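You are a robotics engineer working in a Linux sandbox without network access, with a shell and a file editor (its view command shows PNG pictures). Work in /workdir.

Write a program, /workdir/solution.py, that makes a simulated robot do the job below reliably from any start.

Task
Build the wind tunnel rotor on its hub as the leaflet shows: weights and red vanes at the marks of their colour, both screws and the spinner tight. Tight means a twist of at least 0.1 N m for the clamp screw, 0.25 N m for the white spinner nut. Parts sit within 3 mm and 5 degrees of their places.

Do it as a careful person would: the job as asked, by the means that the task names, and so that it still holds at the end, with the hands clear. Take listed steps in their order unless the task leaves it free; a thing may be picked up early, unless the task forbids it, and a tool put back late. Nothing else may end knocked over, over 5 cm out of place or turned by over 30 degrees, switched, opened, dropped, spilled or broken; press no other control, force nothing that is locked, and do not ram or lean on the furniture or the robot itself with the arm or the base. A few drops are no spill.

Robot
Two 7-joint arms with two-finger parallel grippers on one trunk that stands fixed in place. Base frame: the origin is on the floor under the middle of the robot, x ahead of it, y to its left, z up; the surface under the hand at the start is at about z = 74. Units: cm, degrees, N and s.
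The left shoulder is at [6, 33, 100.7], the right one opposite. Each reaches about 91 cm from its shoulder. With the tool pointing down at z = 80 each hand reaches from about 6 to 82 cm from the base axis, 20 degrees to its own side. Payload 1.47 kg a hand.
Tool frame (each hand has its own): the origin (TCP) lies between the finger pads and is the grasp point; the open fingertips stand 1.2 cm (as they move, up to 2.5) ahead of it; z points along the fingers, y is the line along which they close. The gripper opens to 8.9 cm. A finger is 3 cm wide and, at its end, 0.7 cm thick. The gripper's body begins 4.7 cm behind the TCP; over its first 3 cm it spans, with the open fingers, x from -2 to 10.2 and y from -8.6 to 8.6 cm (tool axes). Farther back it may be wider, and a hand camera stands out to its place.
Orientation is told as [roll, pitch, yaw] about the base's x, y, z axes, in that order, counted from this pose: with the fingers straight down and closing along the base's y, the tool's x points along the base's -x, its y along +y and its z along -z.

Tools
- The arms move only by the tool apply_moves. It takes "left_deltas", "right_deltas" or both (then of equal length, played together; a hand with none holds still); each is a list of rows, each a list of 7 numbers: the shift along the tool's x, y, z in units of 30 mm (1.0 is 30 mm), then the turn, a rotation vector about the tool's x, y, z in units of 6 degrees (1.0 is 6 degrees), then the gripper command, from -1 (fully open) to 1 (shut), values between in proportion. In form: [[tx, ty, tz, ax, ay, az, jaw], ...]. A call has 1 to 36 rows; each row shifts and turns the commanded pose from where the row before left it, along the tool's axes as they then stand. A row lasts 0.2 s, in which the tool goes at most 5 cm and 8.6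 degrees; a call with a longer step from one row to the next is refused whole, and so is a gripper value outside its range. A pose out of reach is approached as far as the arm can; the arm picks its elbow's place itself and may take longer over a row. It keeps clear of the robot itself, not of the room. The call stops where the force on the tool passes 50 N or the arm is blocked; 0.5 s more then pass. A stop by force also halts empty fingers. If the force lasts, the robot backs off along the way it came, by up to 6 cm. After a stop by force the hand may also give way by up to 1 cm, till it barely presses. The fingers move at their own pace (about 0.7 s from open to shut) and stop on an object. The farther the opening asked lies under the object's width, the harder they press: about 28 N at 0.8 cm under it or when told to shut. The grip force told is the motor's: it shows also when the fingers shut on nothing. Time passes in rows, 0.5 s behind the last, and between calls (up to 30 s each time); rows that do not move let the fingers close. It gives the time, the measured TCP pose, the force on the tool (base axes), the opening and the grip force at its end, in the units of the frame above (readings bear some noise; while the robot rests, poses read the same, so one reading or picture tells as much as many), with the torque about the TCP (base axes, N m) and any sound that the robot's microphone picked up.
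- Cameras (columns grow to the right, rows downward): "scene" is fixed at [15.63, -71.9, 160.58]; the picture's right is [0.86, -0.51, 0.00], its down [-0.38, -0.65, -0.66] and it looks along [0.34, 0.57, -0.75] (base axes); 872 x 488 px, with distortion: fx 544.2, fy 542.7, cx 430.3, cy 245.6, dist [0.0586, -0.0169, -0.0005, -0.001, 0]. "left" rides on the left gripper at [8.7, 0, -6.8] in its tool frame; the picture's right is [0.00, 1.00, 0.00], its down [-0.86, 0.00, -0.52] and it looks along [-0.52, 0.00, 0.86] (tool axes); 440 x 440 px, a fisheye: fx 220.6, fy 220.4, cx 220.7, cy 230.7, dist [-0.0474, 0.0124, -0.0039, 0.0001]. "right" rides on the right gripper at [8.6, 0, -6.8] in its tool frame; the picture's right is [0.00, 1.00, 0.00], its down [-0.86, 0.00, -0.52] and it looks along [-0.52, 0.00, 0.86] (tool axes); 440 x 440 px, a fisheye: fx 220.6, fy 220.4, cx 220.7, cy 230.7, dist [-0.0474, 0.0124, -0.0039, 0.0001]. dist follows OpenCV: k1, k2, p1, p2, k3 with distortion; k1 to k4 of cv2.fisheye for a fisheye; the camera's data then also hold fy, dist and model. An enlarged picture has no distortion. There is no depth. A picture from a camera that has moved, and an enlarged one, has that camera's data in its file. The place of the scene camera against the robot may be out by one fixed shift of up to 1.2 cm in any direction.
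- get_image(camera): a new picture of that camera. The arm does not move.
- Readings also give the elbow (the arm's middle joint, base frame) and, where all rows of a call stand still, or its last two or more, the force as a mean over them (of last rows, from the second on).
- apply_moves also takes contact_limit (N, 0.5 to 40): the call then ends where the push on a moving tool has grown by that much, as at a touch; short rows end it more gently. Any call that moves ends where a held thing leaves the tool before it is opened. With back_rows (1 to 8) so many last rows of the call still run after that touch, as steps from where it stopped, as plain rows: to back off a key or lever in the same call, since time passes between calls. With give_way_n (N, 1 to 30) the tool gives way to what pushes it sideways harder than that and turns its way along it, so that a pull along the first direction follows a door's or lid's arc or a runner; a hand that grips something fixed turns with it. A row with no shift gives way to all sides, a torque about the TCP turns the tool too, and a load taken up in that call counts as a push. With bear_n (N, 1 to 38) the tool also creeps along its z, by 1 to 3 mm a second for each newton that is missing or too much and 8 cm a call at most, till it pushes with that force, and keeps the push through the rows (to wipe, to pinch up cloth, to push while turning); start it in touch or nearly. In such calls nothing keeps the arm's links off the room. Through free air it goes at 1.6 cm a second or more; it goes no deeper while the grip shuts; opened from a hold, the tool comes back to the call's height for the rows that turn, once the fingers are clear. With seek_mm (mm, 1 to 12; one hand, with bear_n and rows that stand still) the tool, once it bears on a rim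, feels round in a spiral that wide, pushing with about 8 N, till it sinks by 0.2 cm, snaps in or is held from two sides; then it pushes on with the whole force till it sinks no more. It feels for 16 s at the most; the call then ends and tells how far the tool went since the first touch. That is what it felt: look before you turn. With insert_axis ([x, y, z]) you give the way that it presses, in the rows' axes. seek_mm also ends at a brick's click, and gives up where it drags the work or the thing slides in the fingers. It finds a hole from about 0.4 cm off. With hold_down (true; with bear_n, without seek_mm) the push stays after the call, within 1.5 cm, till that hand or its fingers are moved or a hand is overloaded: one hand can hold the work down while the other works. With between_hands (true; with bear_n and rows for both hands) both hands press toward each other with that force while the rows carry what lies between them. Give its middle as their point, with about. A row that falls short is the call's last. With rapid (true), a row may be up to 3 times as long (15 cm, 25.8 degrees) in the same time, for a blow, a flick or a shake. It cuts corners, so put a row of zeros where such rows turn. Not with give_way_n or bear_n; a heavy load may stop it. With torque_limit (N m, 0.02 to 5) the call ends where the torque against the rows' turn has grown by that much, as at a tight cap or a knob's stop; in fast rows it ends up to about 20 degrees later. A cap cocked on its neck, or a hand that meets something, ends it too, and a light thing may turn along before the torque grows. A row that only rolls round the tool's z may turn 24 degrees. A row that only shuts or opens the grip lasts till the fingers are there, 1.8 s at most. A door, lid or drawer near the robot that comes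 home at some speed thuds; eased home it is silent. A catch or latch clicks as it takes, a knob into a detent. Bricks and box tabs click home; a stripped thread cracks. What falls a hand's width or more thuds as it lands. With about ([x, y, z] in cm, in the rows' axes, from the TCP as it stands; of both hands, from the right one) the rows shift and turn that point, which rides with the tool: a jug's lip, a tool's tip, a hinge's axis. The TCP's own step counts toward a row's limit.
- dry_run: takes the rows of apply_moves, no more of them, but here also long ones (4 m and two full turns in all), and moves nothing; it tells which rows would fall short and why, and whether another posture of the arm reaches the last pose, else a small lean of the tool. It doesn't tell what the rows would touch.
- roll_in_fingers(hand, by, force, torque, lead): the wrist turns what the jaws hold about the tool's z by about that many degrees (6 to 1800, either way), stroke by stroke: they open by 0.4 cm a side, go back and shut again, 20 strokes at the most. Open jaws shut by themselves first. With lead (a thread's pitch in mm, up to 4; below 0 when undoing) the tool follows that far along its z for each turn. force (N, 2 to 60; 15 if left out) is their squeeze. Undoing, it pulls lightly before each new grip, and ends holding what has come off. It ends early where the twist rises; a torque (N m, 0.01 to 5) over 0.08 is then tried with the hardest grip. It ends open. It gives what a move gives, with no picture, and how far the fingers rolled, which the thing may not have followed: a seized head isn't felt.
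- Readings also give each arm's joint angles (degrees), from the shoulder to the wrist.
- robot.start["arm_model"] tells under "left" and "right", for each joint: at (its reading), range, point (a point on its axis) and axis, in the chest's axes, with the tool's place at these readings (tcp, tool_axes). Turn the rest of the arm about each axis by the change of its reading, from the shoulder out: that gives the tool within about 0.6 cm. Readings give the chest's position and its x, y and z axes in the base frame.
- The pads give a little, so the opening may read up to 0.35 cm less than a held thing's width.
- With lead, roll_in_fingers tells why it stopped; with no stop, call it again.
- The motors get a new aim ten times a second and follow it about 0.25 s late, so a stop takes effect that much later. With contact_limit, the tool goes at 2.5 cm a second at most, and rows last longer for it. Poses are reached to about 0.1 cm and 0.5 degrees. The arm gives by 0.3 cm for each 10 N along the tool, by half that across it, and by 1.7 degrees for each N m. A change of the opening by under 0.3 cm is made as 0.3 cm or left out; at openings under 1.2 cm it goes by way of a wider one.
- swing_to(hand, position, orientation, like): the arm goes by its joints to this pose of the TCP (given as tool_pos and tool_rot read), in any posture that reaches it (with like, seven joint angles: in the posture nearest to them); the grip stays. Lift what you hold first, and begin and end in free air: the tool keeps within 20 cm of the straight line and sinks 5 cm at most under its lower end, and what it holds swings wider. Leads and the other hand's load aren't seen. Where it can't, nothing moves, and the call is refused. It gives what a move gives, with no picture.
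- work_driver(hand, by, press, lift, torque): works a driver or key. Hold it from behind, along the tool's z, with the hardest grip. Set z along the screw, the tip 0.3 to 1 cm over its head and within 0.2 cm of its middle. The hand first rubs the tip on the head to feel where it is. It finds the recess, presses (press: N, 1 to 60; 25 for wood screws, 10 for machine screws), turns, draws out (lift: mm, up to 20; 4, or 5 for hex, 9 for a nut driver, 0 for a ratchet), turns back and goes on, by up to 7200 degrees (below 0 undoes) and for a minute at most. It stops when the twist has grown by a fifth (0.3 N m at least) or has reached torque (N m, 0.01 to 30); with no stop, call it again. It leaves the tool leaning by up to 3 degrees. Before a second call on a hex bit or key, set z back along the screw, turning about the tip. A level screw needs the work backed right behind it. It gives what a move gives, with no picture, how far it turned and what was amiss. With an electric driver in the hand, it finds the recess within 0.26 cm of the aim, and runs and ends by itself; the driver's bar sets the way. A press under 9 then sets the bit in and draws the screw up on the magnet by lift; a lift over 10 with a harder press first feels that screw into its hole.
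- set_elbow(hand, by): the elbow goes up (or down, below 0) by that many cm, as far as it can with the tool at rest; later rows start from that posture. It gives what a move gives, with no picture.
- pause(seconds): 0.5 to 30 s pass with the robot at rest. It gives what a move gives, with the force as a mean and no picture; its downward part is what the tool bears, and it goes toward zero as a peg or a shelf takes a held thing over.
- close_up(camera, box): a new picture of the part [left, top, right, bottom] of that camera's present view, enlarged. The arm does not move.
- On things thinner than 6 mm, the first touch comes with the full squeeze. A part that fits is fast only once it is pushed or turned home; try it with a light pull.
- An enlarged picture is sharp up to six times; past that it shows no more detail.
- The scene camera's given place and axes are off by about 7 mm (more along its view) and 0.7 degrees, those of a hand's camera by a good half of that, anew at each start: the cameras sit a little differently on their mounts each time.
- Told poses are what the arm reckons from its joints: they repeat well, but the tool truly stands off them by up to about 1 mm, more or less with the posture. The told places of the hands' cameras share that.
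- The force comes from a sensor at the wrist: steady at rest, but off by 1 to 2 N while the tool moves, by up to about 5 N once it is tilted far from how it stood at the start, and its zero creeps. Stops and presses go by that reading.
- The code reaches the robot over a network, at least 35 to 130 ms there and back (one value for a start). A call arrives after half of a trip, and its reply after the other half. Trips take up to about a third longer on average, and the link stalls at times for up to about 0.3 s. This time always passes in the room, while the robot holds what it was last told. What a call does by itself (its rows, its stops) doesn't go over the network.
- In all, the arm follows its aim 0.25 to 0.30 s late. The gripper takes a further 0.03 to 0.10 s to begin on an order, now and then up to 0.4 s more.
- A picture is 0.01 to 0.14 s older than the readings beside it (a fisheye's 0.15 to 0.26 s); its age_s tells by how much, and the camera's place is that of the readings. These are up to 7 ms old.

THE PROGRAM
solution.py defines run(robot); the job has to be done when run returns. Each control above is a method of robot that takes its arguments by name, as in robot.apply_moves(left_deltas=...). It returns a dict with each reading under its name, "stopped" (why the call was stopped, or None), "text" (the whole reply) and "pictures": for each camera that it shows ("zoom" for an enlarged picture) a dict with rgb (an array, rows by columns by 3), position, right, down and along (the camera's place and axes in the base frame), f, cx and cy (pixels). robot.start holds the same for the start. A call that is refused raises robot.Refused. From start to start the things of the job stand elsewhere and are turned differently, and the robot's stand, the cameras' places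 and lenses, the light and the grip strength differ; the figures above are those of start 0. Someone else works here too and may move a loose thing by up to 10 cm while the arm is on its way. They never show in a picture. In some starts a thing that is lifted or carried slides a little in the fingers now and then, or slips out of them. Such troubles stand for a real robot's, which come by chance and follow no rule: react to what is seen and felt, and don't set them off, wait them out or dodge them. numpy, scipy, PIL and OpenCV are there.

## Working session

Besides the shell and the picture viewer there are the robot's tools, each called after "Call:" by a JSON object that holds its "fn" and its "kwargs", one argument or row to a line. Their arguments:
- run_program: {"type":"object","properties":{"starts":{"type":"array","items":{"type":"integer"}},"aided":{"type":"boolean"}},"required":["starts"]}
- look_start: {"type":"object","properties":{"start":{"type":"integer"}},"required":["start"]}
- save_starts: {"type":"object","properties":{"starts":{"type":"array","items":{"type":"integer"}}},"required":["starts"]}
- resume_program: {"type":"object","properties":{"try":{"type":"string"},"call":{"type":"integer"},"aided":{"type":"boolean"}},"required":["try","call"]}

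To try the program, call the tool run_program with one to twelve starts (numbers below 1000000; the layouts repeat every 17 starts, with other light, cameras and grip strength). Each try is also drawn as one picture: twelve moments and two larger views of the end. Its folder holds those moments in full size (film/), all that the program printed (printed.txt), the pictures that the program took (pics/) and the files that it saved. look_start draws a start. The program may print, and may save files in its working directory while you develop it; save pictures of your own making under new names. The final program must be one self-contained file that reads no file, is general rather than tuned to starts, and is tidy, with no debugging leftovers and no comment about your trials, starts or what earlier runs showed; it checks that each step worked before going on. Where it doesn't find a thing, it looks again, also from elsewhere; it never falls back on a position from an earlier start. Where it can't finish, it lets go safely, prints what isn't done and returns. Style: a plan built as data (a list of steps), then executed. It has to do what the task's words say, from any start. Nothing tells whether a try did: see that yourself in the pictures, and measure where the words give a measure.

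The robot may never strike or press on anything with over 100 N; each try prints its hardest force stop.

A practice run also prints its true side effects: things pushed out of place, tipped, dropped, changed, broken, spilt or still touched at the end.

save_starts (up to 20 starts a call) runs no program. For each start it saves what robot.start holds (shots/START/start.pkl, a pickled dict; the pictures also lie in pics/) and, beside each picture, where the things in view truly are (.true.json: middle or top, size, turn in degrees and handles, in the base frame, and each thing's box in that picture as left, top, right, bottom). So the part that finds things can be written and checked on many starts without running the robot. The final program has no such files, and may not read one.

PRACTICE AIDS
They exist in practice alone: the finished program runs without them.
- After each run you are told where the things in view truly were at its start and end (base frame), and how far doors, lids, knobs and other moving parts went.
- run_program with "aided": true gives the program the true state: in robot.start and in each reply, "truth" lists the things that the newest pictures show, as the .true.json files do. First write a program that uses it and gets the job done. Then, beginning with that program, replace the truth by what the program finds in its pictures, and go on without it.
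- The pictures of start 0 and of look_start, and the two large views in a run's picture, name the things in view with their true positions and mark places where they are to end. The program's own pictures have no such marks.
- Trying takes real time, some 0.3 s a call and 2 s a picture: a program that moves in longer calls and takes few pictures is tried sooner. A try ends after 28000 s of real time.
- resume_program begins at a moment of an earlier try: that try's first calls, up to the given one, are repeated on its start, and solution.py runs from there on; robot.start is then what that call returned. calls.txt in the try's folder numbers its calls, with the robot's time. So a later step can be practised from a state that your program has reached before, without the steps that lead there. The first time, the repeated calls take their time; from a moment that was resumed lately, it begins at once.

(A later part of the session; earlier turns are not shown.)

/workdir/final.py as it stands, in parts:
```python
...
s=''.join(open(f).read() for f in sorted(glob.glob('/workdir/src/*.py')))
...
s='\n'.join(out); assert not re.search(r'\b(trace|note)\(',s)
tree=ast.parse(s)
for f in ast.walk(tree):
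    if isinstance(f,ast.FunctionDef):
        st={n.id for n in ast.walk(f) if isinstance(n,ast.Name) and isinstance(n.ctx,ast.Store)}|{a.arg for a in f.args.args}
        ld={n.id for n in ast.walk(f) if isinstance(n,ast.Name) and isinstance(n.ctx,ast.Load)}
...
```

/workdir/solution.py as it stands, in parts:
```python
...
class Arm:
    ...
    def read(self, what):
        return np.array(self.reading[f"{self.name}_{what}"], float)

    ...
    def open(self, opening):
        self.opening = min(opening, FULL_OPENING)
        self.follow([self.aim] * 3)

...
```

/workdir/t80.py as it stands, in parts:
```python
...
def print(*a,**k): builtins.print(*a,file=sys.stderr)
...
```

```bash
cd /workdir && ./lg.sh 047_start144 404 420 a | cut -c1-200; cat src/60_handling.py
```

```text
 #404 r 5 p[58.16 7.03 87.67] r[0.1 0.0 88.8] F[0.5 0.4 -0.1] w2.39 g0.1 
405 p96 sight dowel pin [-0.16 -0.04] 0.17 0.95
 #406 r 16 contact_limit: 4.0 p[58.11 6.96 80.22] r[0.1 0.0 88.7] F[0.7 0.2 -0.1] w2.39 g0.2 
406 p96 reach -0.06 [ 0.03 -0.03 0.06]
407 p97 sight dowel pin [-0.03 0.14] 0.57 1.00
 #408 r 3 p[58.12 6.96 80.24] r[0.1 0.0 88.7] F[0.6 0.4 0.0] w1.2 g28.2 
408 p97 width 1.20 1.20
 #409 r 7 contact_limit: 25 p[58.14 7.01 82.78] r[0.1 0.0 88.7] F[0.2 0.4 -0.1] w1.2 g27.0 
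 #410 r 32 p[49.06 -26.19 88.21] r[0.1 -0.1 -50.8] F[0.4 0.2 -0.6] w1.2 g27.8 
411 p98 load [-0.04 0.09 -0.06] 0.00 1.00
 #412 r 2 p[49.02 -26.28 86.64] r[-0.2 0.2 -50.4] F[0.0 0.5 -0.5] w1.2 g27.8 
 #413 r 2 p[49.14 -26.3 86.55] r[0.2 -0.1 -50.4] F[-0.2 0.4 -0.8] w1.2 g27.4 
 #414 r 2 p[48.99 -26.31 86.63] r[0.2 -0.1 -50.4] F[0.2 0.2 -0.5] w1.2 g27.7 
 #415 r 2 p[49.16 -26.22 86.58] r[-0.2 0.2 -50.9] F[0.4 0.7 -0.8] w1.2 g28.1 
 #416 r 11 contact_limit: 4.0 p[49.14 -26.27 85.86] r[-0.1 0.2 -50.9] F[2.0 -0.1 -1.8] w1.2 g27.7 touch@5 touch@5
416 p98 insert dowel pin 1.28 [ 2. -0.1 -1.8] [ 0.06 -0. ]
 #417 r 3 p[49.14 -26.27 85.86] r[-0.1 0.2 -50.9] F[-0.1 -0.6 5.0] w1.2 g27.9 
 #418 r 3 p[49.15 -26.26 85.86] r[-0.1 0.1 -50.9] F[-2.4 -0.9 10.8] w1.2 g27.8 
 #419 r 3 p[49.16 -26.24 85.79] r[0.2 0.0 -50.9] F[-1.6 -0.2 14.6] w1.2 g28.2 
 #420 r 2 p[49.14 -26.25 85.75] r[0.3 -0.2 -50.9] F[-1.0 -0.4 15.1] w1.2 g28.3 


# ---------------------------------------------------------------- handling

# depth: from how far above its seat a part may meet something. entered: within what height of
# its seat it is surely in its last guide.
Fitting = namedtuple("Fitting", "depth entered")
FITTINGS = {BLUE_WEIGHT: Fitting(1.6, 1.25), BRASS_WEIGHT: Fitting(1.6, 1.25), DOWEL: Fitting(1.6, 1.5),
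            RED_VANE: Fitting(1.8, 1.4), BLACK_VANE: Fitting(1.8, 1.4), CLAMP: Fitting(6.5, 1.0),
            CLAMP_SCREW: Fitting(0.5, 0.25), YELLOW: Fitting(4.4, 2.4), GREEN: Fitting(2.6, 0.7),
            NUT: Fitting(0.4, 0.2), DRIVER: Fitting(6.5, 5.0)}
PECKS = [ray(first + 60 * k, radius) for first, radius in ((0, 0.16), (30, 0.3)) for k in range(6)]


class Handler(Planner):
    """Takes things up, carries them and puts them in or down."""

    def sight(self, arm, thing):
        """Where the arm's camera shows a thing to lie, or None if it is not at its place."""
        view = arm.close_up(thing.corners, 1.5)
        where, share = fit([view], thing.kind.features, thing.where, (0.5, 0.5, 0, 0, 0, 4), 0.25, 0.7,
                           self.obstacles(thing))
        far, angle = gap(where, thing.where)
        trace("sight", thing.kind.name, (where - thing.where)[:2, 3], angle, share)
        note([view], thing.kind, where)
        return where if share > 0.35 and far < 0.7 and angle < 8 else None

    def reach_for(self, arm, thing, grip):
        """From where it hovers, brings the open fingers round a thing; for a very low one, onto the bench."""
        goal = thing.where @ grip.tool
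        if self.forearm_spare(arm, line(arm.aim, goal)) < -0.4:
            raise Trouble(f"the {arm.name} forearm has no room on the way to the {thing.kind.name}")
        beyond = 0.4 if put(goal, (0, 0, tip_of(grip.width)))[2] < BENCH + 0.12 else 0.0
        short = arm.feel(goal @ shift(z=beyond), step=0.5, via=goal @ shift(z=1.5 - HOVER)) - beyond
        trace("reach", short, (inv(goal) @ arm.pose)[:3, 3])
        if short > 0.35:
            thing.sure = False
            raise Trouble(f"the fingers met something on their way to the {thing.kind.name}")

    def close_on(self, arm, thing, grip):
        before = arm.pose
        arm.open(0)
        trace("width", arm.width, grip.width)
        under, over = (0.6 * grip.width, grip.play - 0.3) if grip.loose else (0.45, 0.35)
        if not max(0.15, grip.width - under) < arm.width < grip.width + over:
            thing.sure = False
            raise Trouble(f"the fingers closed to {arm.width:.1f} cm, which is not the {thing.kind.name}'s width")
        off = (inv(thing.where @ grip.tool) @ before)[:3, 3]
        arm.load, arm.grip = thing, replace(grip, tool=grip.tool @ shift(off[0], 0, off[2]))

    def take(self, thing, stance):
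        """Grips a thing and lifts it clear."""
        _, arm, grip, thing.where = stance
        arm.opening = grip.width + grip.play
        for _ in range(2):
            self.travel(arm, thing.where @ grip.tool @ shift(z=-HOVER))
            where = self.sight(arm, thing)
            if where is None:
                thing.sure = False
                raise Trouble(f"the {thing.kind.name} is not where it was")
            thing.where, idle = where, arm.read("force")
            self.reach_for(arm, thing, grip)
            where = self.sight(arm, thing)
            if where is not None and gap(where, thing.where)[0] < 0.35:
                break
        self.close_on(arm, thing, grip)
        height = arm.pose[2, 3]
        self.lift(arm)
        if (idle - arm.read("force"))[2] > (5.0 if thing.kind in (CLAMP, DRIVER) else 2.0):
            arm.sink(height + 0.7)
            self.let_go(arm)
            raise Trouble(f"the {thing.kind.name} weighs too much, so something hangs on it")

    def lift(self, arm):
        """Draws the load straight up till it is free of whatever it stands in, as far as there is headroom."""
        thing, things = arm.load, self.obstacles()
        heights = np.arange(1.0, 10.0)
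        free = [clearance(things, thing.kind.skin, [moved(thing.where, d * EZ)]) >= 0.5 for d in heights]
        rise = next((d for d, here, above in zip(heights, free, free[1:]) if here and above), 8) + 0.5
        roofs = [Thing(Kind("roof", [piece]), np.eye(4)) for other in things for piece in other.pieces
                 if piece[:, 2].min() > thing.corners[:, 2].max()]
        for over, points in ((things, hand(round(arm.width, 1)).skin), (roofs, arm.skin)):
            least = clearance(over, points, [arm.aim], 0.2, floor=0) - 0.1
            rise = next((d - 0.4 for d in np.arange(0.5, rise, 0.5)
                         if clearance(over, points, [moved(arm.aim, d * EZ)], floor=0) < least), rise)
        if arm.feel(moved(arm.aim, rise * EZ), 25, 0.5) > 0.7:
            self.let_go(arm)
            raise Trouble(f"the {thing.kind.name} does not come free")

    def let_go(self, arm):
        """Opens the fingers a little and draws the hand back."""
        if arm.load and arm.load is not self.other(arm).load:
            arm.load.sure = False
        arm.load = None
        if arm.width > arm.opening + 0.12:
            arm.open(arm.width + RELEASE)
        arm.follow(line(arm.aim, arm.aim @ shift(z=-HOVER), 1.5))
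        arm.aim = arm.pose

    def hand_over(self, giving, taking):
        giver, taker = giving.arm, taking.arm
        thing, features = giver.load, giver.load.kind.features
        self.travel(giver, giving.where @ giver.grip.tool)
        taker.opening = taking.grip.width + taking.grip.play
        where = taking.where
        for _ in range(3):
            hover = where @ taking.grip.tool @ shift(z=-HOVER)
            self.travel(taker, hover)
            views = [arm.close_up(put(where, thing.kind.corners), 1.2) for arm in (taker, giver)]
            fingers = [Thing(Kind("fingers", finger_pieces(giver.width)), giver.pose)]
            where, share = in_fingers(views[1], views[0], thing.kind, where, fingers, askew=2)
            where, _ = fit(views[:1], features, where, (0.1, 0.1, 0, 0, 0, 0), 0.15, 0, fingers, taker.pose[:3, :3])
            trace("handover", (inv(taking.where) @ where)[:3, 3], rotv(inv(taking.where) @ where), share)
            note(views, thing.kind, where)
            if share < 0.3:
                raise Trouble(f"the {thing.kind.name} is not to be made out in the {giver.name} hand")
            if gap(hover, where @ taking.grip.tool @ shift(z=-HOVER))[0] < 1.5:
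                break
        giver.grip, thing.where = replace(giver.grip, tool=inv(where) @ giver.pose), where
        self.reach_for(taker, thing, taking.grip)
        self.close_on(taker, thing, taking.grip)
        self.let_go(giver)

    def carry(self, thing, route):
        """Takes a thing up unless it is held, and hands it on as the route says. Returns the last stance."""
        self.failures.update((start.arm, start.grip) for start, _ in route)
        trace("route", thing.kind.name, thing.middle, [(s.arm.name, s.grip.width, round(s.cost + e.cost, 1)) for s, e in route])
        if route[0][0].arm.load is not thing:
            self.take(thing, route[0][0])
        for (_, giving), (taking, _) in zip(route, route[1:]):
            self.hand_over(giving, taking)
        return route[-1][1]

    def view_of_load(self, arm):
        """The other hand's view of the load. The arm turns the load toward that hand till it can take one."""
        helper, thing, radius = self.other(arm), arm.load, arm.load.kind.radius

        def flank(tool):
            """The side of the fingers that faces the helper, away from the hand's own camera."""
            return math.copysign(1, tool[1, 1] * helper.side) * tool[:3, 1] - 0.6 * tool[:3, 0]
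        for share in (0.2, 0.6, 1.0, None):
            target = np.r_[thing.middle[:2], min(thing.middle[2], put(arm.aim, (0, 0, tip_of(arm.width)))[2] - 1.4)]
            views = self.look(helper, target, slant(heading(flank(arm.aim)), 25), max(22, 14 + 1.5 * radius),
                              radius + 2, self.obstacles() + arm.bulk[:1])
            self.park(helper)
            if views:
                return views[0]
            if share is None:
                raise Trouble(f"the {helper.name} camera gets no view of the {thing.kind.name}")
            nearer = pose(target + share * np.r_[MIDDLE - target[:2], 0])
            turned = max((nearer @ turn(z=angle) @ pose(-target) @ arm.aim for angle in range(-90, 91, 15)),
                         key=lambda tool: (arm.posture(tool) is not None, flank(tool)[1] * helper.side))
            raised = [moved(turned, rise * EZ) for rise in range(0, 26, 2)]
            self.travel(arm, max(raised, key=lambda where: clearance(self.obstacles(), arm.skin, [where], 3)))

    def check_load(self, arm, thorough=False):
        """Sees how the load sits in the fingers. If it has shifted, the other hand's camera looks too."""
        thing, features, things = arm.load, arm.load.kind.features, self.obstacles()
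        view = arm.close_up(thing.corners, 1.2)
        guess, spin = view.tool @ inv(arm.grip.tool), 2 if thing.kind is CLAMP else 0
        where, share = fit([view], features, guess, (0.08, 0.05, 0.1, 0, 0, spin), 0.2, 0.5, things, view.tool[:3, :3])
        trace("load", (inv(view.tool) @ where - inv(arm.grip.tool))[:3, 3], gap(where, guess)[1], share)
        if thorough or share < 0.45 or gap(where, guess)[0] > 0.18:
            other, view = self.view_of_load(arm), arm.close_up(thing.corners, 1.5)
            guess, things = view.tool @ inv(arm.grip.tool), things + arm.bulk[:1]
            where, share = in_fingers(view, other, thing.kind, guess, things)
            where, _ = fit([view], features, where, (0.1, 0.05, 0, 0, 0, 0), 0.15, 0, things, view.tool[:3, :3])
            trace("load2", (inv(view.tool) @ where - inv(arm.grip.tool))[:3, 3], gap(where, guess)[1], share, 1)
            note([other], thing.kind, where)
            if share < 0.3:
                raise Trouble(f"the {thing.kind.name} is not to be made out in the {arm.name} hand")
        note([view], thing.kind, where)
        arm.grip = replace(arm.grip, tool=inv(where) @ view.tool)

    def hover(self, arm, where, thorough=False):
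        """Brings the load to a pose, allowing for how it sits in the fingers."""
        self.travel(arm, where @ arm.grip.tool)
        self.check_load(arm, thorough)
        if gap(arm.aim, where @ arm.grip.tool)[0] > 0.6:
            self.travel(arm, where @ arm.grip.tool)

    def lower(self, arm, goal):
        """Lowers the load from where it hovers. Tells whether it went in."""
        entered, is_screw = FITTINGS[arm.load.kind].entered, arm.load.kind is CLAMP_SCREW
        left = arm.sink(goal[2, 3], gently=is_screw)
        trace("insert", arm.load.kind.name, left, arm.read("force"), (arm.pose - goal)[:2, 3])
        if 0.25 < left < entered:
            left = arm.push(goal[2, 3] + 0.1, 20) - goal[2, 3]
            trace("pushed", left)
        return arm.is_held() if is_screw else left < max(0.25, entered - 0.5)

    def grope(self, arm, goal):
        """Brings the load to one place after the other where its hole may be."""
        yield
        if arm.load.kind in (DOWEL, CLAMP_SCREW):
            above = (FITTINGS[arm.load.kind].depth + 0.4) * EZ
            for offset in PECKS:
                arm.move(moved(goal, above + offset), 0.5, 0.08)
                yield
        else:
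            for _ in range(2):
                arm.seek(0.35)
                yield

    def insert(self, arm, seat):
        """Puts the load into its seat, and keeps hold of it."""
        kind, depth = arm.load.kind, FITTINGS[arm.load.kind].depth
        for attempt in range(3):
            self.hover(arm, moved(seat, (depth + 2) * EZ), attempt > 0)
            goal = seat @ arm.grip.tool
            arm.move(moved(goal, (depth + 0.4) * EZ), within=0.06)
            if any(self.lower(arm, goal) for _ in self.grope(arm, goal)):
                return
            self.lift(arm)
        raise Trouble(f"the {kind.name} does not go into its place")

    def set_down(self, arm, where):
        goal = where @ arm.grip.tool
        self.travel(arm, moved(goal, 4 * EZ))
        if arm.feel(moved(goal, -1.5 * EZ)) > 3.2:
            self.survey.rule_out(arm.load.middle, arm.load.kind.radius + 3)
            raise Trouble(f"the place for the {arm.load.kind.name} is not free")
        self.let_go(arm)

    def put_aside(self, thing, seat=None):
        """Moves a thing to a handy place on the bench. Tells whether there was a way to do so."""
        thing = thing if thing.sure else self.make_sure(thing)
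        route = thing and self.detour(thing, seat)
        if route:
            end = self.carry(thing, route)
            self.set_down(end.arm, end.where)
        return bool(route)

    def put_away(self, arm):
        """Frees a hand: the driver goes back into its stand, anything else onto the bench."""
        thing = arm.load
        self.lift(arm)
        for stand in self.loose(STAND_KIND) if thing.kind is DRIVER else ():
            seat, start = stand.where @ IN_STAND, Stance(0, arm, arm.grip, thing.where)
            end = self.stance(arm, thing, seat, arm.grip)
            route = [(start, end)] if end else self.relay(thing, [start], seat, sum(GRIPS[DRIVER], []))
            if route:
                arm = self.carry(thing, route).arm
                self.insert(arm, seat)
                self.let_go(arm)
                thing.where, thing.sure = seat, True
                return
        try:
            self.check_load(arm)
        except Trouble:
            if not arm.load:
                raise
        end = next(self.lay_downs(thing, arm, arm.grip, thing.middle[:2]), None)
        self.set_down(arm, end.where if end else self.plain_way_down(arm))

    def free_hands(self):
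        """Gets both hands empty and clear of everything."""
        self.reckon_falls()
        for arm in sorted(self.arms, key=lambda a: bool(a.load)):
            if arm.load:
                self.put_away(arm)
            elif clearance(self.obstacles() + self.other(arm).bulk, arm.skin, [arm.aim], 1.5) < 1.5:
                self.let_go(arm)

    def give_up_loads(self):
        """The last resort: sets what the hands hold down by feel, right where it is."""
        for arm in self.arms:
            if arm.load:
                arm.sink(BENCH)
                self.let_go(arm)
```

```bash
cd /workdir && python3 final.py && cmp solution.py final_045.py && echo same && sed -n 1,60p solution.py && grep -nE "#" solution.py | cut -c1-170 && grep -nE "print\(|open\(['\"]|pickle|imwrite|trace|note\(|truth|sleep|import " solution.py
```

```text
unused in put_back {'kind', 'seat'}
unused in is_back {'kind', 'seat'}
once only ['run']
long []
2528 lines
same
import contextlib
import functools
import itertools
import math
from collections import Counter, namedtuple
from dataclasses import dataclass, replace

import cv2
import numpy as np
from scipy import ndimage
from scipy.spatial import ConvexHull
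from scipy.spatial.transform import Rotation

# ---------------------------------------------------------------- geometry
# Lengths are in cm, angles in degrees. A pose is a 4 x 4 matrix.

DOWN = np.diag([-1.0, 1.0, -1.0])      # the tool's axes at orientation [0, 0, 0]
EX, EY, EZ = np.eye(3)


def unit(v):
    v = np.asarray(v, float)
    return v / max(np.linalg.norm(v), 1e-12)


def norm(v):
    return float(np.linalg.norm(v))


def wrap(angle, period=360.0):
    return (angle + period / 2) % period - period / 2


def heading(v):
    return math.degrees(math.atan2(v[1], v[0]))


def ray(angle, length=1.0):
    a = math.radians(angle)
    return np.array([math.cos(a) * length, math.sin(a) * length, 0.0])


def slant(azimuth, elevation):
    return ray(azimuth, math.cos(math.radians(elevation))) + math.sin(math.radians(elevation)) * EZ


def rotm(rotvec):
    """The matrix of a rotation vector given in degrees."""
    return cv2.Rodrigues(np.radians(np.asarray(rotvec, float)))[0]


def rotv(matrix):
    return Rotation.from_matrix(matrix[:3, :3]).as_rotvec(degrees=True)


def pose(p=(0, 0, 0), r=None):
    m = np.eye(4)
    m[:3, 3] = p
    if r is not None:
        m[:3, :3] = r
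14:# ---------------------------------------------------------------- geometry
15:# Lengths are in cm, angles in degrees. A pose is a 4 x 4 matrix.
17:DOWN = np.diag([-1.0, 1.0, -1.0])      # the tool's axes at orientation [0, 0, 0]
121:# -------------------------------------------------------------- kinematics
159:        q[3] = np.clip(q[3], 26.0, 172.0)      # the elbow, between stretched and folded
195:# ----------------------------------------------------------------- cameras
237:# ------------------------------------------------------------------ shapes
238:# A shape is a list of convex pieces, each given by its corners.
316:# ----------------------------------------------------------------- colours
333:# How much a pixel is of each colour, from its redness r and blueness b (logarithms of
334:# their ratio to green) and from its lightness against the bench's.
394:# ---------------------------------------------------------- fitting shapes
506:# ------------------------------------------------------------------ models
565:# A vane's origin is under the middle of its root block; x runs to the tip.
572:# Round parts have their origin in the middle of their foot.
593:# The driver's origin is the tip of its bit.
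601:# ------------------------------------------------------- things, clearance
734:# ------------------------------------------------------ the sorts of things
780:# The places in the tray and the rack where each sort of part is kept.
787:# The heights of the tops that a part may fall onto, and the spots on them that could be taken for a part.
795:# The turns that a thing's colour alone, seen from above, does not tell apart.
802:# ------------------------------------------------------------------ an arm
830:        self.trail = [self.aim]             # its last way across the bench
831:        self.hub = None                     # the hub's pose as this arm reckons it
832:        self.load, self.grip = None, None   # what it holds, and how
881:    # Moving.
1014:    # Looking.
1059:# ---------------------------------------------------------- finding things
1147:            # Shadows look like metal too, but have no bare bench round them.
1221:    if kind in (TRAY_KIND, CLAMP):      # only their holes tell which way round they lie
1343:            if kind.colour == "metal":      # any shadow looks a little like it
1373:# ------------------------------------------------------------------- grips
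1375:PAD = 1.55      # half a finger's width
1382:    tool: np.ndarray    # the tool's pose in the part's frame
1383:    width: float        # what the fingers close on
1384:    play: float         # how much wider they come down
1385:    cost: float         # how much less this grip is liked than the best
1386:    loose: bool = False     # whether the part may turn as the fingers close
1447:# The grips by which a part is fitted, and others by which it can be lifted or handed over.
1497:# Further grips, good enough to move a part out of a tight spot.
1510:# ----------------------------------------------------------- the workplace
1512:AREA = ((15, -105), (105, 85))      # the corners of all that the arms can see
1513:LOWEST_WAY = BENCH + 9              # the tool crosses the bench no lower than this
1514:BEYOND_DOUBT = 0.55                 # the quality of a find that ends a search
1527:        self.rounds = 0         # how often the bench has been looked over
1528:        self.setbacks = 0       # how often the present step has failed
1549:    # Travel.
1631:            arm.open(arm.opening)       # in a tight spot the fingers must not be on their way still
1655:    # Looking.
1815:# ------------------------------------------------------------------ routes
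1817:HOVER = 7.5         # from how far back a hand looks at what it is about to take
1818:RELEASE = 0.6       # how far the fingers open to let go
1819:MIDDLE = (44, 0)    # a spot that both arms reach with ease
1820:EDGE_MARGIN = 15    # how far from the bench's edge parts are best laid down or handed over
1822:# A stance is an arm with its grip on a thing that is at the pose where. A route is a list of
1823:# legs, each a pair of stances of one arm; between two legs the thing is handed over.
1832:        self.failures = Counter()       # how often each (arm, grip) has failed in the present step
2011:# ---------------------------------------------------------------- handling
2013:# depth: from how far above its seat a part may meet something. entered: within what height of
2014:# its seat it is surely in its last guide.
2268:# ----------------------------------------------------------------- the job
2270:SCREW_SET, BIT_HOME = 1.22, 1.83        # above the hub: a loose screw's foot, the bit's tip in a tight one
2271:SPINNER_SET, SPINNER_HOME = 7.5, 6.6    # the spinner's foot on the end of its thread, and when it is tight
2272:SCREW_TWIST, SPINNER_TWIST = 0.3, 0.4   # N m
2273:# How the fingertips are put on top of a part to feel its height and to press it home.
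1:import contextlib
2:import functools
3:import itertools
4:import math
5:from collections import Counter, namedtuple
6:from dataclasses import dataclass, replace
8:import cv2
9:import numpy as np
10:from scipy import ndimage
11:from scipy.spatial import ConvexHull
12:from scipy.spatial.transform import Rotation
415:def best_shift(view, traces, reach):
421:    thin = max(1, sum(len(t[2]) for t in traces) // 150)
422:    for colour, _, pixels, normals in traces:
477:            traces = [(colour, *visible_outline(view, shape, where, mask, hide)) for shape, colour in features]
478:            traces = [t for t in traces if len(t[1])]
479:            searching = search and stage == 0 and traces
480:            offset = best_shift(view, traces, span * scale) if searching else None
481:            for colour, points, pixels, normals in traces:
1609:            retraced = line(arm.aim, arm.trail[-1]) + arm.trail[::-1] + line(arm.trail[0], goal)
1610:            yield Way(spare(retraced), retraced)
2494:        print(f"{name}: {trouble}")
2520:        print("Not done: the whole build, as the hub was not found.")
2527:    print("Not done: " + ", ".join(left) if left else "The rotor is built.")
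```

```bash
cd /workdir && python3 - <<'E'
import ast
t=ast.parse(open('solution.py').read())
for n in ast.walk(t):
    if isinstance(n,(ast.FunctionDef,ast.ClassDef)) and ast.get_docstring(n) and n.lineno<2010:
        print(n.lineno,n.name,'|',' '.join(ast.get_docstring(n).split()))
E
```

```text
47 rotm | The matrix of a rotation vector given in degrees.
88 upright | The tool pointing straight down; its camera stands on the side yaw + 180.
97 align | The smallest rotation that takes direction a to direction b.
104 gap | Distance and angle between two poses.
113 Trouble | A step did not work out.
117 OutOfReach | An arm did not get to where it was sent.
123 Chain | An arm's joints, for judging reach and for choosing which way to turn the wrist.
197 View | An enlarged picture with the place and the lens of its camera.
244 soft_box | A box with rounded edges.
252 lathe | A body of revolution about z, from (radius, z) pairs.
262 depth_inside | How far each pixel lies inside a convex polygon; below 0 outside.
269 silhouette | The mask of these pieces (in the base frame) in a view.
282 outline | Points on a shape's outline (in its own frame) and their outward normals in the picture.
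322 white_balance | The gains that make the bench grey in these views of one camera.
353 tints | A view's balanced picture, with the redness, blueness and lightness of each pixel.
364 channel | An image in which things of this colour are high. "any" keeps all three colours. "metal" is what glints or is darker than its surroundings. "glare" is where a small spot is so bright that it has lost its yellow. "clutter" is neither bench nor wood. "print" is where thin dark lines lie close together on a light ground.
396 edge_strength | How sharply the colour falls off along each normal, at each offset.
415 best_shift | The shift in the picture, within reach pixels, at which these outlines meet most edges.
432 find_edges | The nearest clear edge along each normal, and whether there is one.
446 fit | Moves a model till its outlines lie on the edges in the views. features: (shape, colour) pairs. freedom: how far the guess may be off along and about the axes (the base's unless given). hide: things that may stand in the way. With arm, the mount of its camera is corrected as well. Returns the pose and the share of the outline that was found.
512 tip_of | How far the fingertips stand ahead of the TCP.
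517 finger_pieces | Both fingers with their links, in the tool's frame.
612 skin | Points all over these pieces; the fourth column is the extra room that each asks for.
629 Kind | A sort of thing. colour: what it is spotted by. features: the (shape, colour) pairs that its pose is fitted by. rests: the (roll, pitch) angles at which it can lie. mark: the part of it that shows its colour as it stands, if not the whole. alike: the turns that leave it looking the same.
661 Thing | A thing at its place. It is sure once its pose is known well enough to plan a grip by.
707 clearance | The least distance from the things and the floor to points carried through the poses. The search ends as soon as it falls under enough.
726 hand | The gripper at this opening.
804 line | The poses of a straight path, one for each row.
811 through | The poses of a path that goes straight from corner to corner.
816 Arm | One arm with its gripper and camera.
1061 Survey | Views of one area, laid over each other as seen from above.
1164 spot_hub | The best match for the hub's coloured marks: (score up to 1, pose).
1181 best_views | The views that show this point best.
1189 presence | How much of this colour the views show where these pieces are.
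1196 grain | How much fine pattern, such as a thread's, there is on a thing in the view that shows least of it.
1208 exposure | The share of a thing that the known ones do not hide in these views.
1214 weigh | The thing that fits these views best near the guess, with a quality from 0 to 1.
1231 footing | How likely it is, from 0 to 1, that the bench and the known things bear a thing in this pose. A vane is borne on both sides of its balance point. A round part leans only on a prop and sinks into no top.
1249 in_holders | What may be parts of this kind at their places in the tray or the rack, or in these seats.
1258 lying_near | The thing that lies near the guess, flat or propped up by something.
1270 lying_about | What may be things of this kind lying on the survey's floor.
1284 rolled_over | The other ways in which a vane may lie along the same line.
1290 on_end | The same screw standing on its tip or on its head, if one of these rare poses fits well enough.
1298 on_ledges | What may be parts of this kind that have fallen onto the tray, the rack, the hub or the disc.
1310 spot | Up to count things of this kind that are not among the known ones.
1333 identify | The likeliest thing of this kind in close views of a place, or None.
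1351 in_fingers | Where a held thing is, by the views of the hand that holds it and of the other: (pose, share found). It may have slid along the pads and turned between them, and may meet them so many degrees askew. Of a screw its own hand sees too little, so it is placed across the other's line of sight only.
1389 pinch | The grips, either way round, with the fingertips at this point. A pitched grip has the lower corner of each fingertip at the same depth.
1404 from_above | Grips down to this height, with the part so far from the middle of the pads.
1410 from_the_side | Grips on a lying round part that leave it free above this edge.
1416 vane_side_grips | Grips on a vane that lies on either side: by its tenon, across its root and by its blade.
1433 screw_head_grips | Grips on a screw's head. The slanted ones end parallel to fingers that hold its shank.
1440 driver_side_grips | Slanted grips on the top of the driver, and grips from the side that leave its top free.
1470 loosely | Loose grips at all slants, and upright ones with the part near either edge of the pads. They come along the frame's x to this depth, and close along its y or spun from it.
1482 vane_spare_grips | Grips that meet a vane's faces askew: on its block from either end, across its root and on its blade.
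1519 Workplace | The two arms, what they know of the bench, and their ways across it.
1827 Planner | Works out by which arms and grips a thing gets to its place.
2002 pairings | The like turns of a thing at which a second hand has room beside the one that holds it.
136 forward | The tool's pose, and a point and the axis of each joint.
149 toward | Joint angles that bring the tool nearer to the goal, and how far it was from there. The free joints turn as little as can be, but for that part of the wish that leaves the tool at rest.
162 track | The joint angles at each pose of a path on which the arm sets out with these.
173 solve | Joint angles for this pose with the elbow up, or None if it is out of easy reach.
188 forearm | The forearm's pose: its origin is in the wrist, z points to the elbow, and the wrist bends about y.
229 scale | Pixels per cm at a point.
649 settled | This pose, raised or lowered till the thing stands on the floor given.
680 distance | The least distance from these points to the thing, told up to most.
691 hides | Which of these points lie in the thing, or behind it as seen from the eye.
851 camera | The camera's pose in the tool's frame.
856 skin | Points on the hand and its load, or on the empty hand as it is and is to be, in the tool's frame.
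863 bulk | The hand, its load and the forearm, as things that the other arm has to avoid.
871 posture | Joint angles for this pose if it is within easy reach, else None.
876 has_strayed | Whether the joints have drifted far from the posture that the plans count on.
883 follow | Plays a list of poses. Returns why it was stopped, or None.
898 keep_track | Notes where the load is now, or that it is gone.
907 call | Runs one of the robot's own routines with this hand. Returns its report.
914 go | Moves through free air, and corrects the end till it is within so many cm.
932 feel | Moves toward the goal till it touches something. Returns how far short it ended.
939 sink | Goes straight down till it touches something. Returns how far above this height that was.
945 is_held | Tries with a light pull whether the load is fast.
949 relax | Ends a push: a move that is stopped at once takes the arm's aim back to where it stands.
954 push | Presses down till the tool is at this height or bears this force. Returns the height reached. The arm gives sideways under the load; that is made up for, so that the push stays straight. What sticks under the full force is rocked a little, as it may be cocked in its hole.
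979 seek | Feels round for a hole under the load.
989 glide | A straight path on which the wrist turns the way that its joints allow.
1006 swing | Goes by the joints, into the posture that the plans count on.
1016 close_up | An enlarged picture that holds these points and a border (cm) round them.
1027 box_for | The part of the fisheye picture whose enlargement is this square of the image plane.
1042 viewpoints | Tool poses that put the camera at this distance from the target, the likeliest first. toward is the wanted direction from the target to the camera.
1079 find_bench | Marks where the bench is, and where it is bare.
1091 rule_out | Notes that the bench is not free round this place.
1095 cover | Leaves out what the fingers and these things hide; of wooden things, only their holes.
1104 plan | How much each cell at this height has the colour, and whether it was seen.
1123 peaks | The high values of a plan and their places, the highest first.
1139 matches | The places where a thing that lies this way may be: (score, pose), the best first.
1536 obstacles | All that stands on the bench or is fitted, but for the things named.
1540 elbow_room | How far the arm's forearm keeps from all things at these poses; below 0 if one is out of reach.
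1551 forearm_spare | By how much the forearm keeps clear on this path; below 0 if it comes too near or falls short.
1559 ways | Ways to a pose, the lowest first, each with the room that the hand has to spare on it.
1612 best_way | The first way to a pose that is clear, or else the one that comes nearest to it.
1628 travel | Goes to a pose, with the other arm out of the way unless it holds something.
1648 unfold | Takes both arms up and apart.
1657 vantage | A clear pose from which the arm's camera sees the target past the screens, or None.
1668 look | Goes and takes a picture; the list is empty if there is no place to take it from.
1679 look_round | Pictures of a place from above and from two sides, by the nearer arm; after a setback from other sides.
1689 scan | Pictures from above a grid of places, each taken by the arm on its side.
1698 calibrate | Finds the hub's pose for this arm, and with it how the arm's camera sits.
1725 stand_at | Looks for the driver's stand under this place.
1740 find_driver | The driver's stand and the driver in it.
1748 take_stock | Looks over the whole bench, each time from other places, and finds all that is not fitted.
1779 examine | Looks closely at a place, and once more at a find that lies off its middle. Returns the find, if any.
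1789 pick_out | Examines the likeliest places in a survey till a find is beyond doubt. Returns the best find, if any.
1796 reckon_falls | Takes what was lost in mid-air to have fallen straight down.
1802 make_sure | Finds a thing again: at its place, in a seat right under it or near by. Forgets it if it is not there.
1834 stance | The best of the like ways to hold a thing at this pose, if one costs less than the limit.
1866 stances | All the ways to hold a thing at this pose, the best first.
1871 is_handy | Whether there is an easy way to take this thing up, even with more things about.
1881 neighbours | The loose parts within this distance of a thing, the nearest first.
1887 route | The best way to get a thing from where it lies to its seat, or None.
1898 relay | A route from one of these stances on which the thing changes hands once or twice, or None.
1915 meeting | The stances of both arms in which one can take a thing from the other, or None.
1935 free_places | Places on the bare bench with so much room round them, those near this point and off the edge first.
1951 resting_poses | For one free place after the other, clear of where the blades will be: how a thing could rest there.
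1962 lay_downs | The stances in which an arm with this grip can set a thing down.
1968 plain_way_down | Where a load that sits askew ends up if the fingers, pointing down, take it to the bench at a free place.
1977 routes_aside | Routes to free places on the bench: by one hand, or else by both. A part in its slot gets no loose grip, which would twist it and jam it there.
1990 detour | A route to a handy place on the bench, one with a route to the seat if that is given, or None.
1569 drawn_back | Back along the fingers, or else away from the hub, till there is nothing overhead.
1589 lowered | The same crossing, high only where it has to be.
```

```bash
cd /workdir && python3 - <<'E'
p='src/10_core.py'; s=open(p).read()
doc='''"""Builds the wind tunnel rotor on its hub.

The hands' cameras look over the bench, and models of the parts are fitted to the pictures. make_plan lists the
leaflet's steps, each with an action and a check; execute works through them. Each part is taken up, changes hands
where it has to, goes into its seat by feel and is felt to be home. After a step that failed the hands are freed,
the part is looked for again and the step is repeated.
"""
'''
assert s.startswith('import contextlib')
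open(p,'w').write(doc+s)
E
python3 final.py && diff solution.py final_045.py; cp solution.py final_048.py; python3 -c "
import solution; print(solution.run)"
```

```text
unused in put_back {'seat', 'kind'}
unused in is_back {'seat', 'kind'}
once only ['run']
long []
2535 lines
1,7d0
< """Builds the wind tunnel rotor on its hub.
< 
< The hands' cameras look over the bench, and models of the parts are fitted to the pictures. make_plan lists the
< leaflet's steps, each with an action and a check; execute works through them. Each part is taken up, changes hands
< where it has to, goes into its seat by feel and is felt to be home. After a step that failed the hands are freed,
< the part is looked for again and the step is repeated.
< """
<function run at 0x7fd8a62cade0>
```

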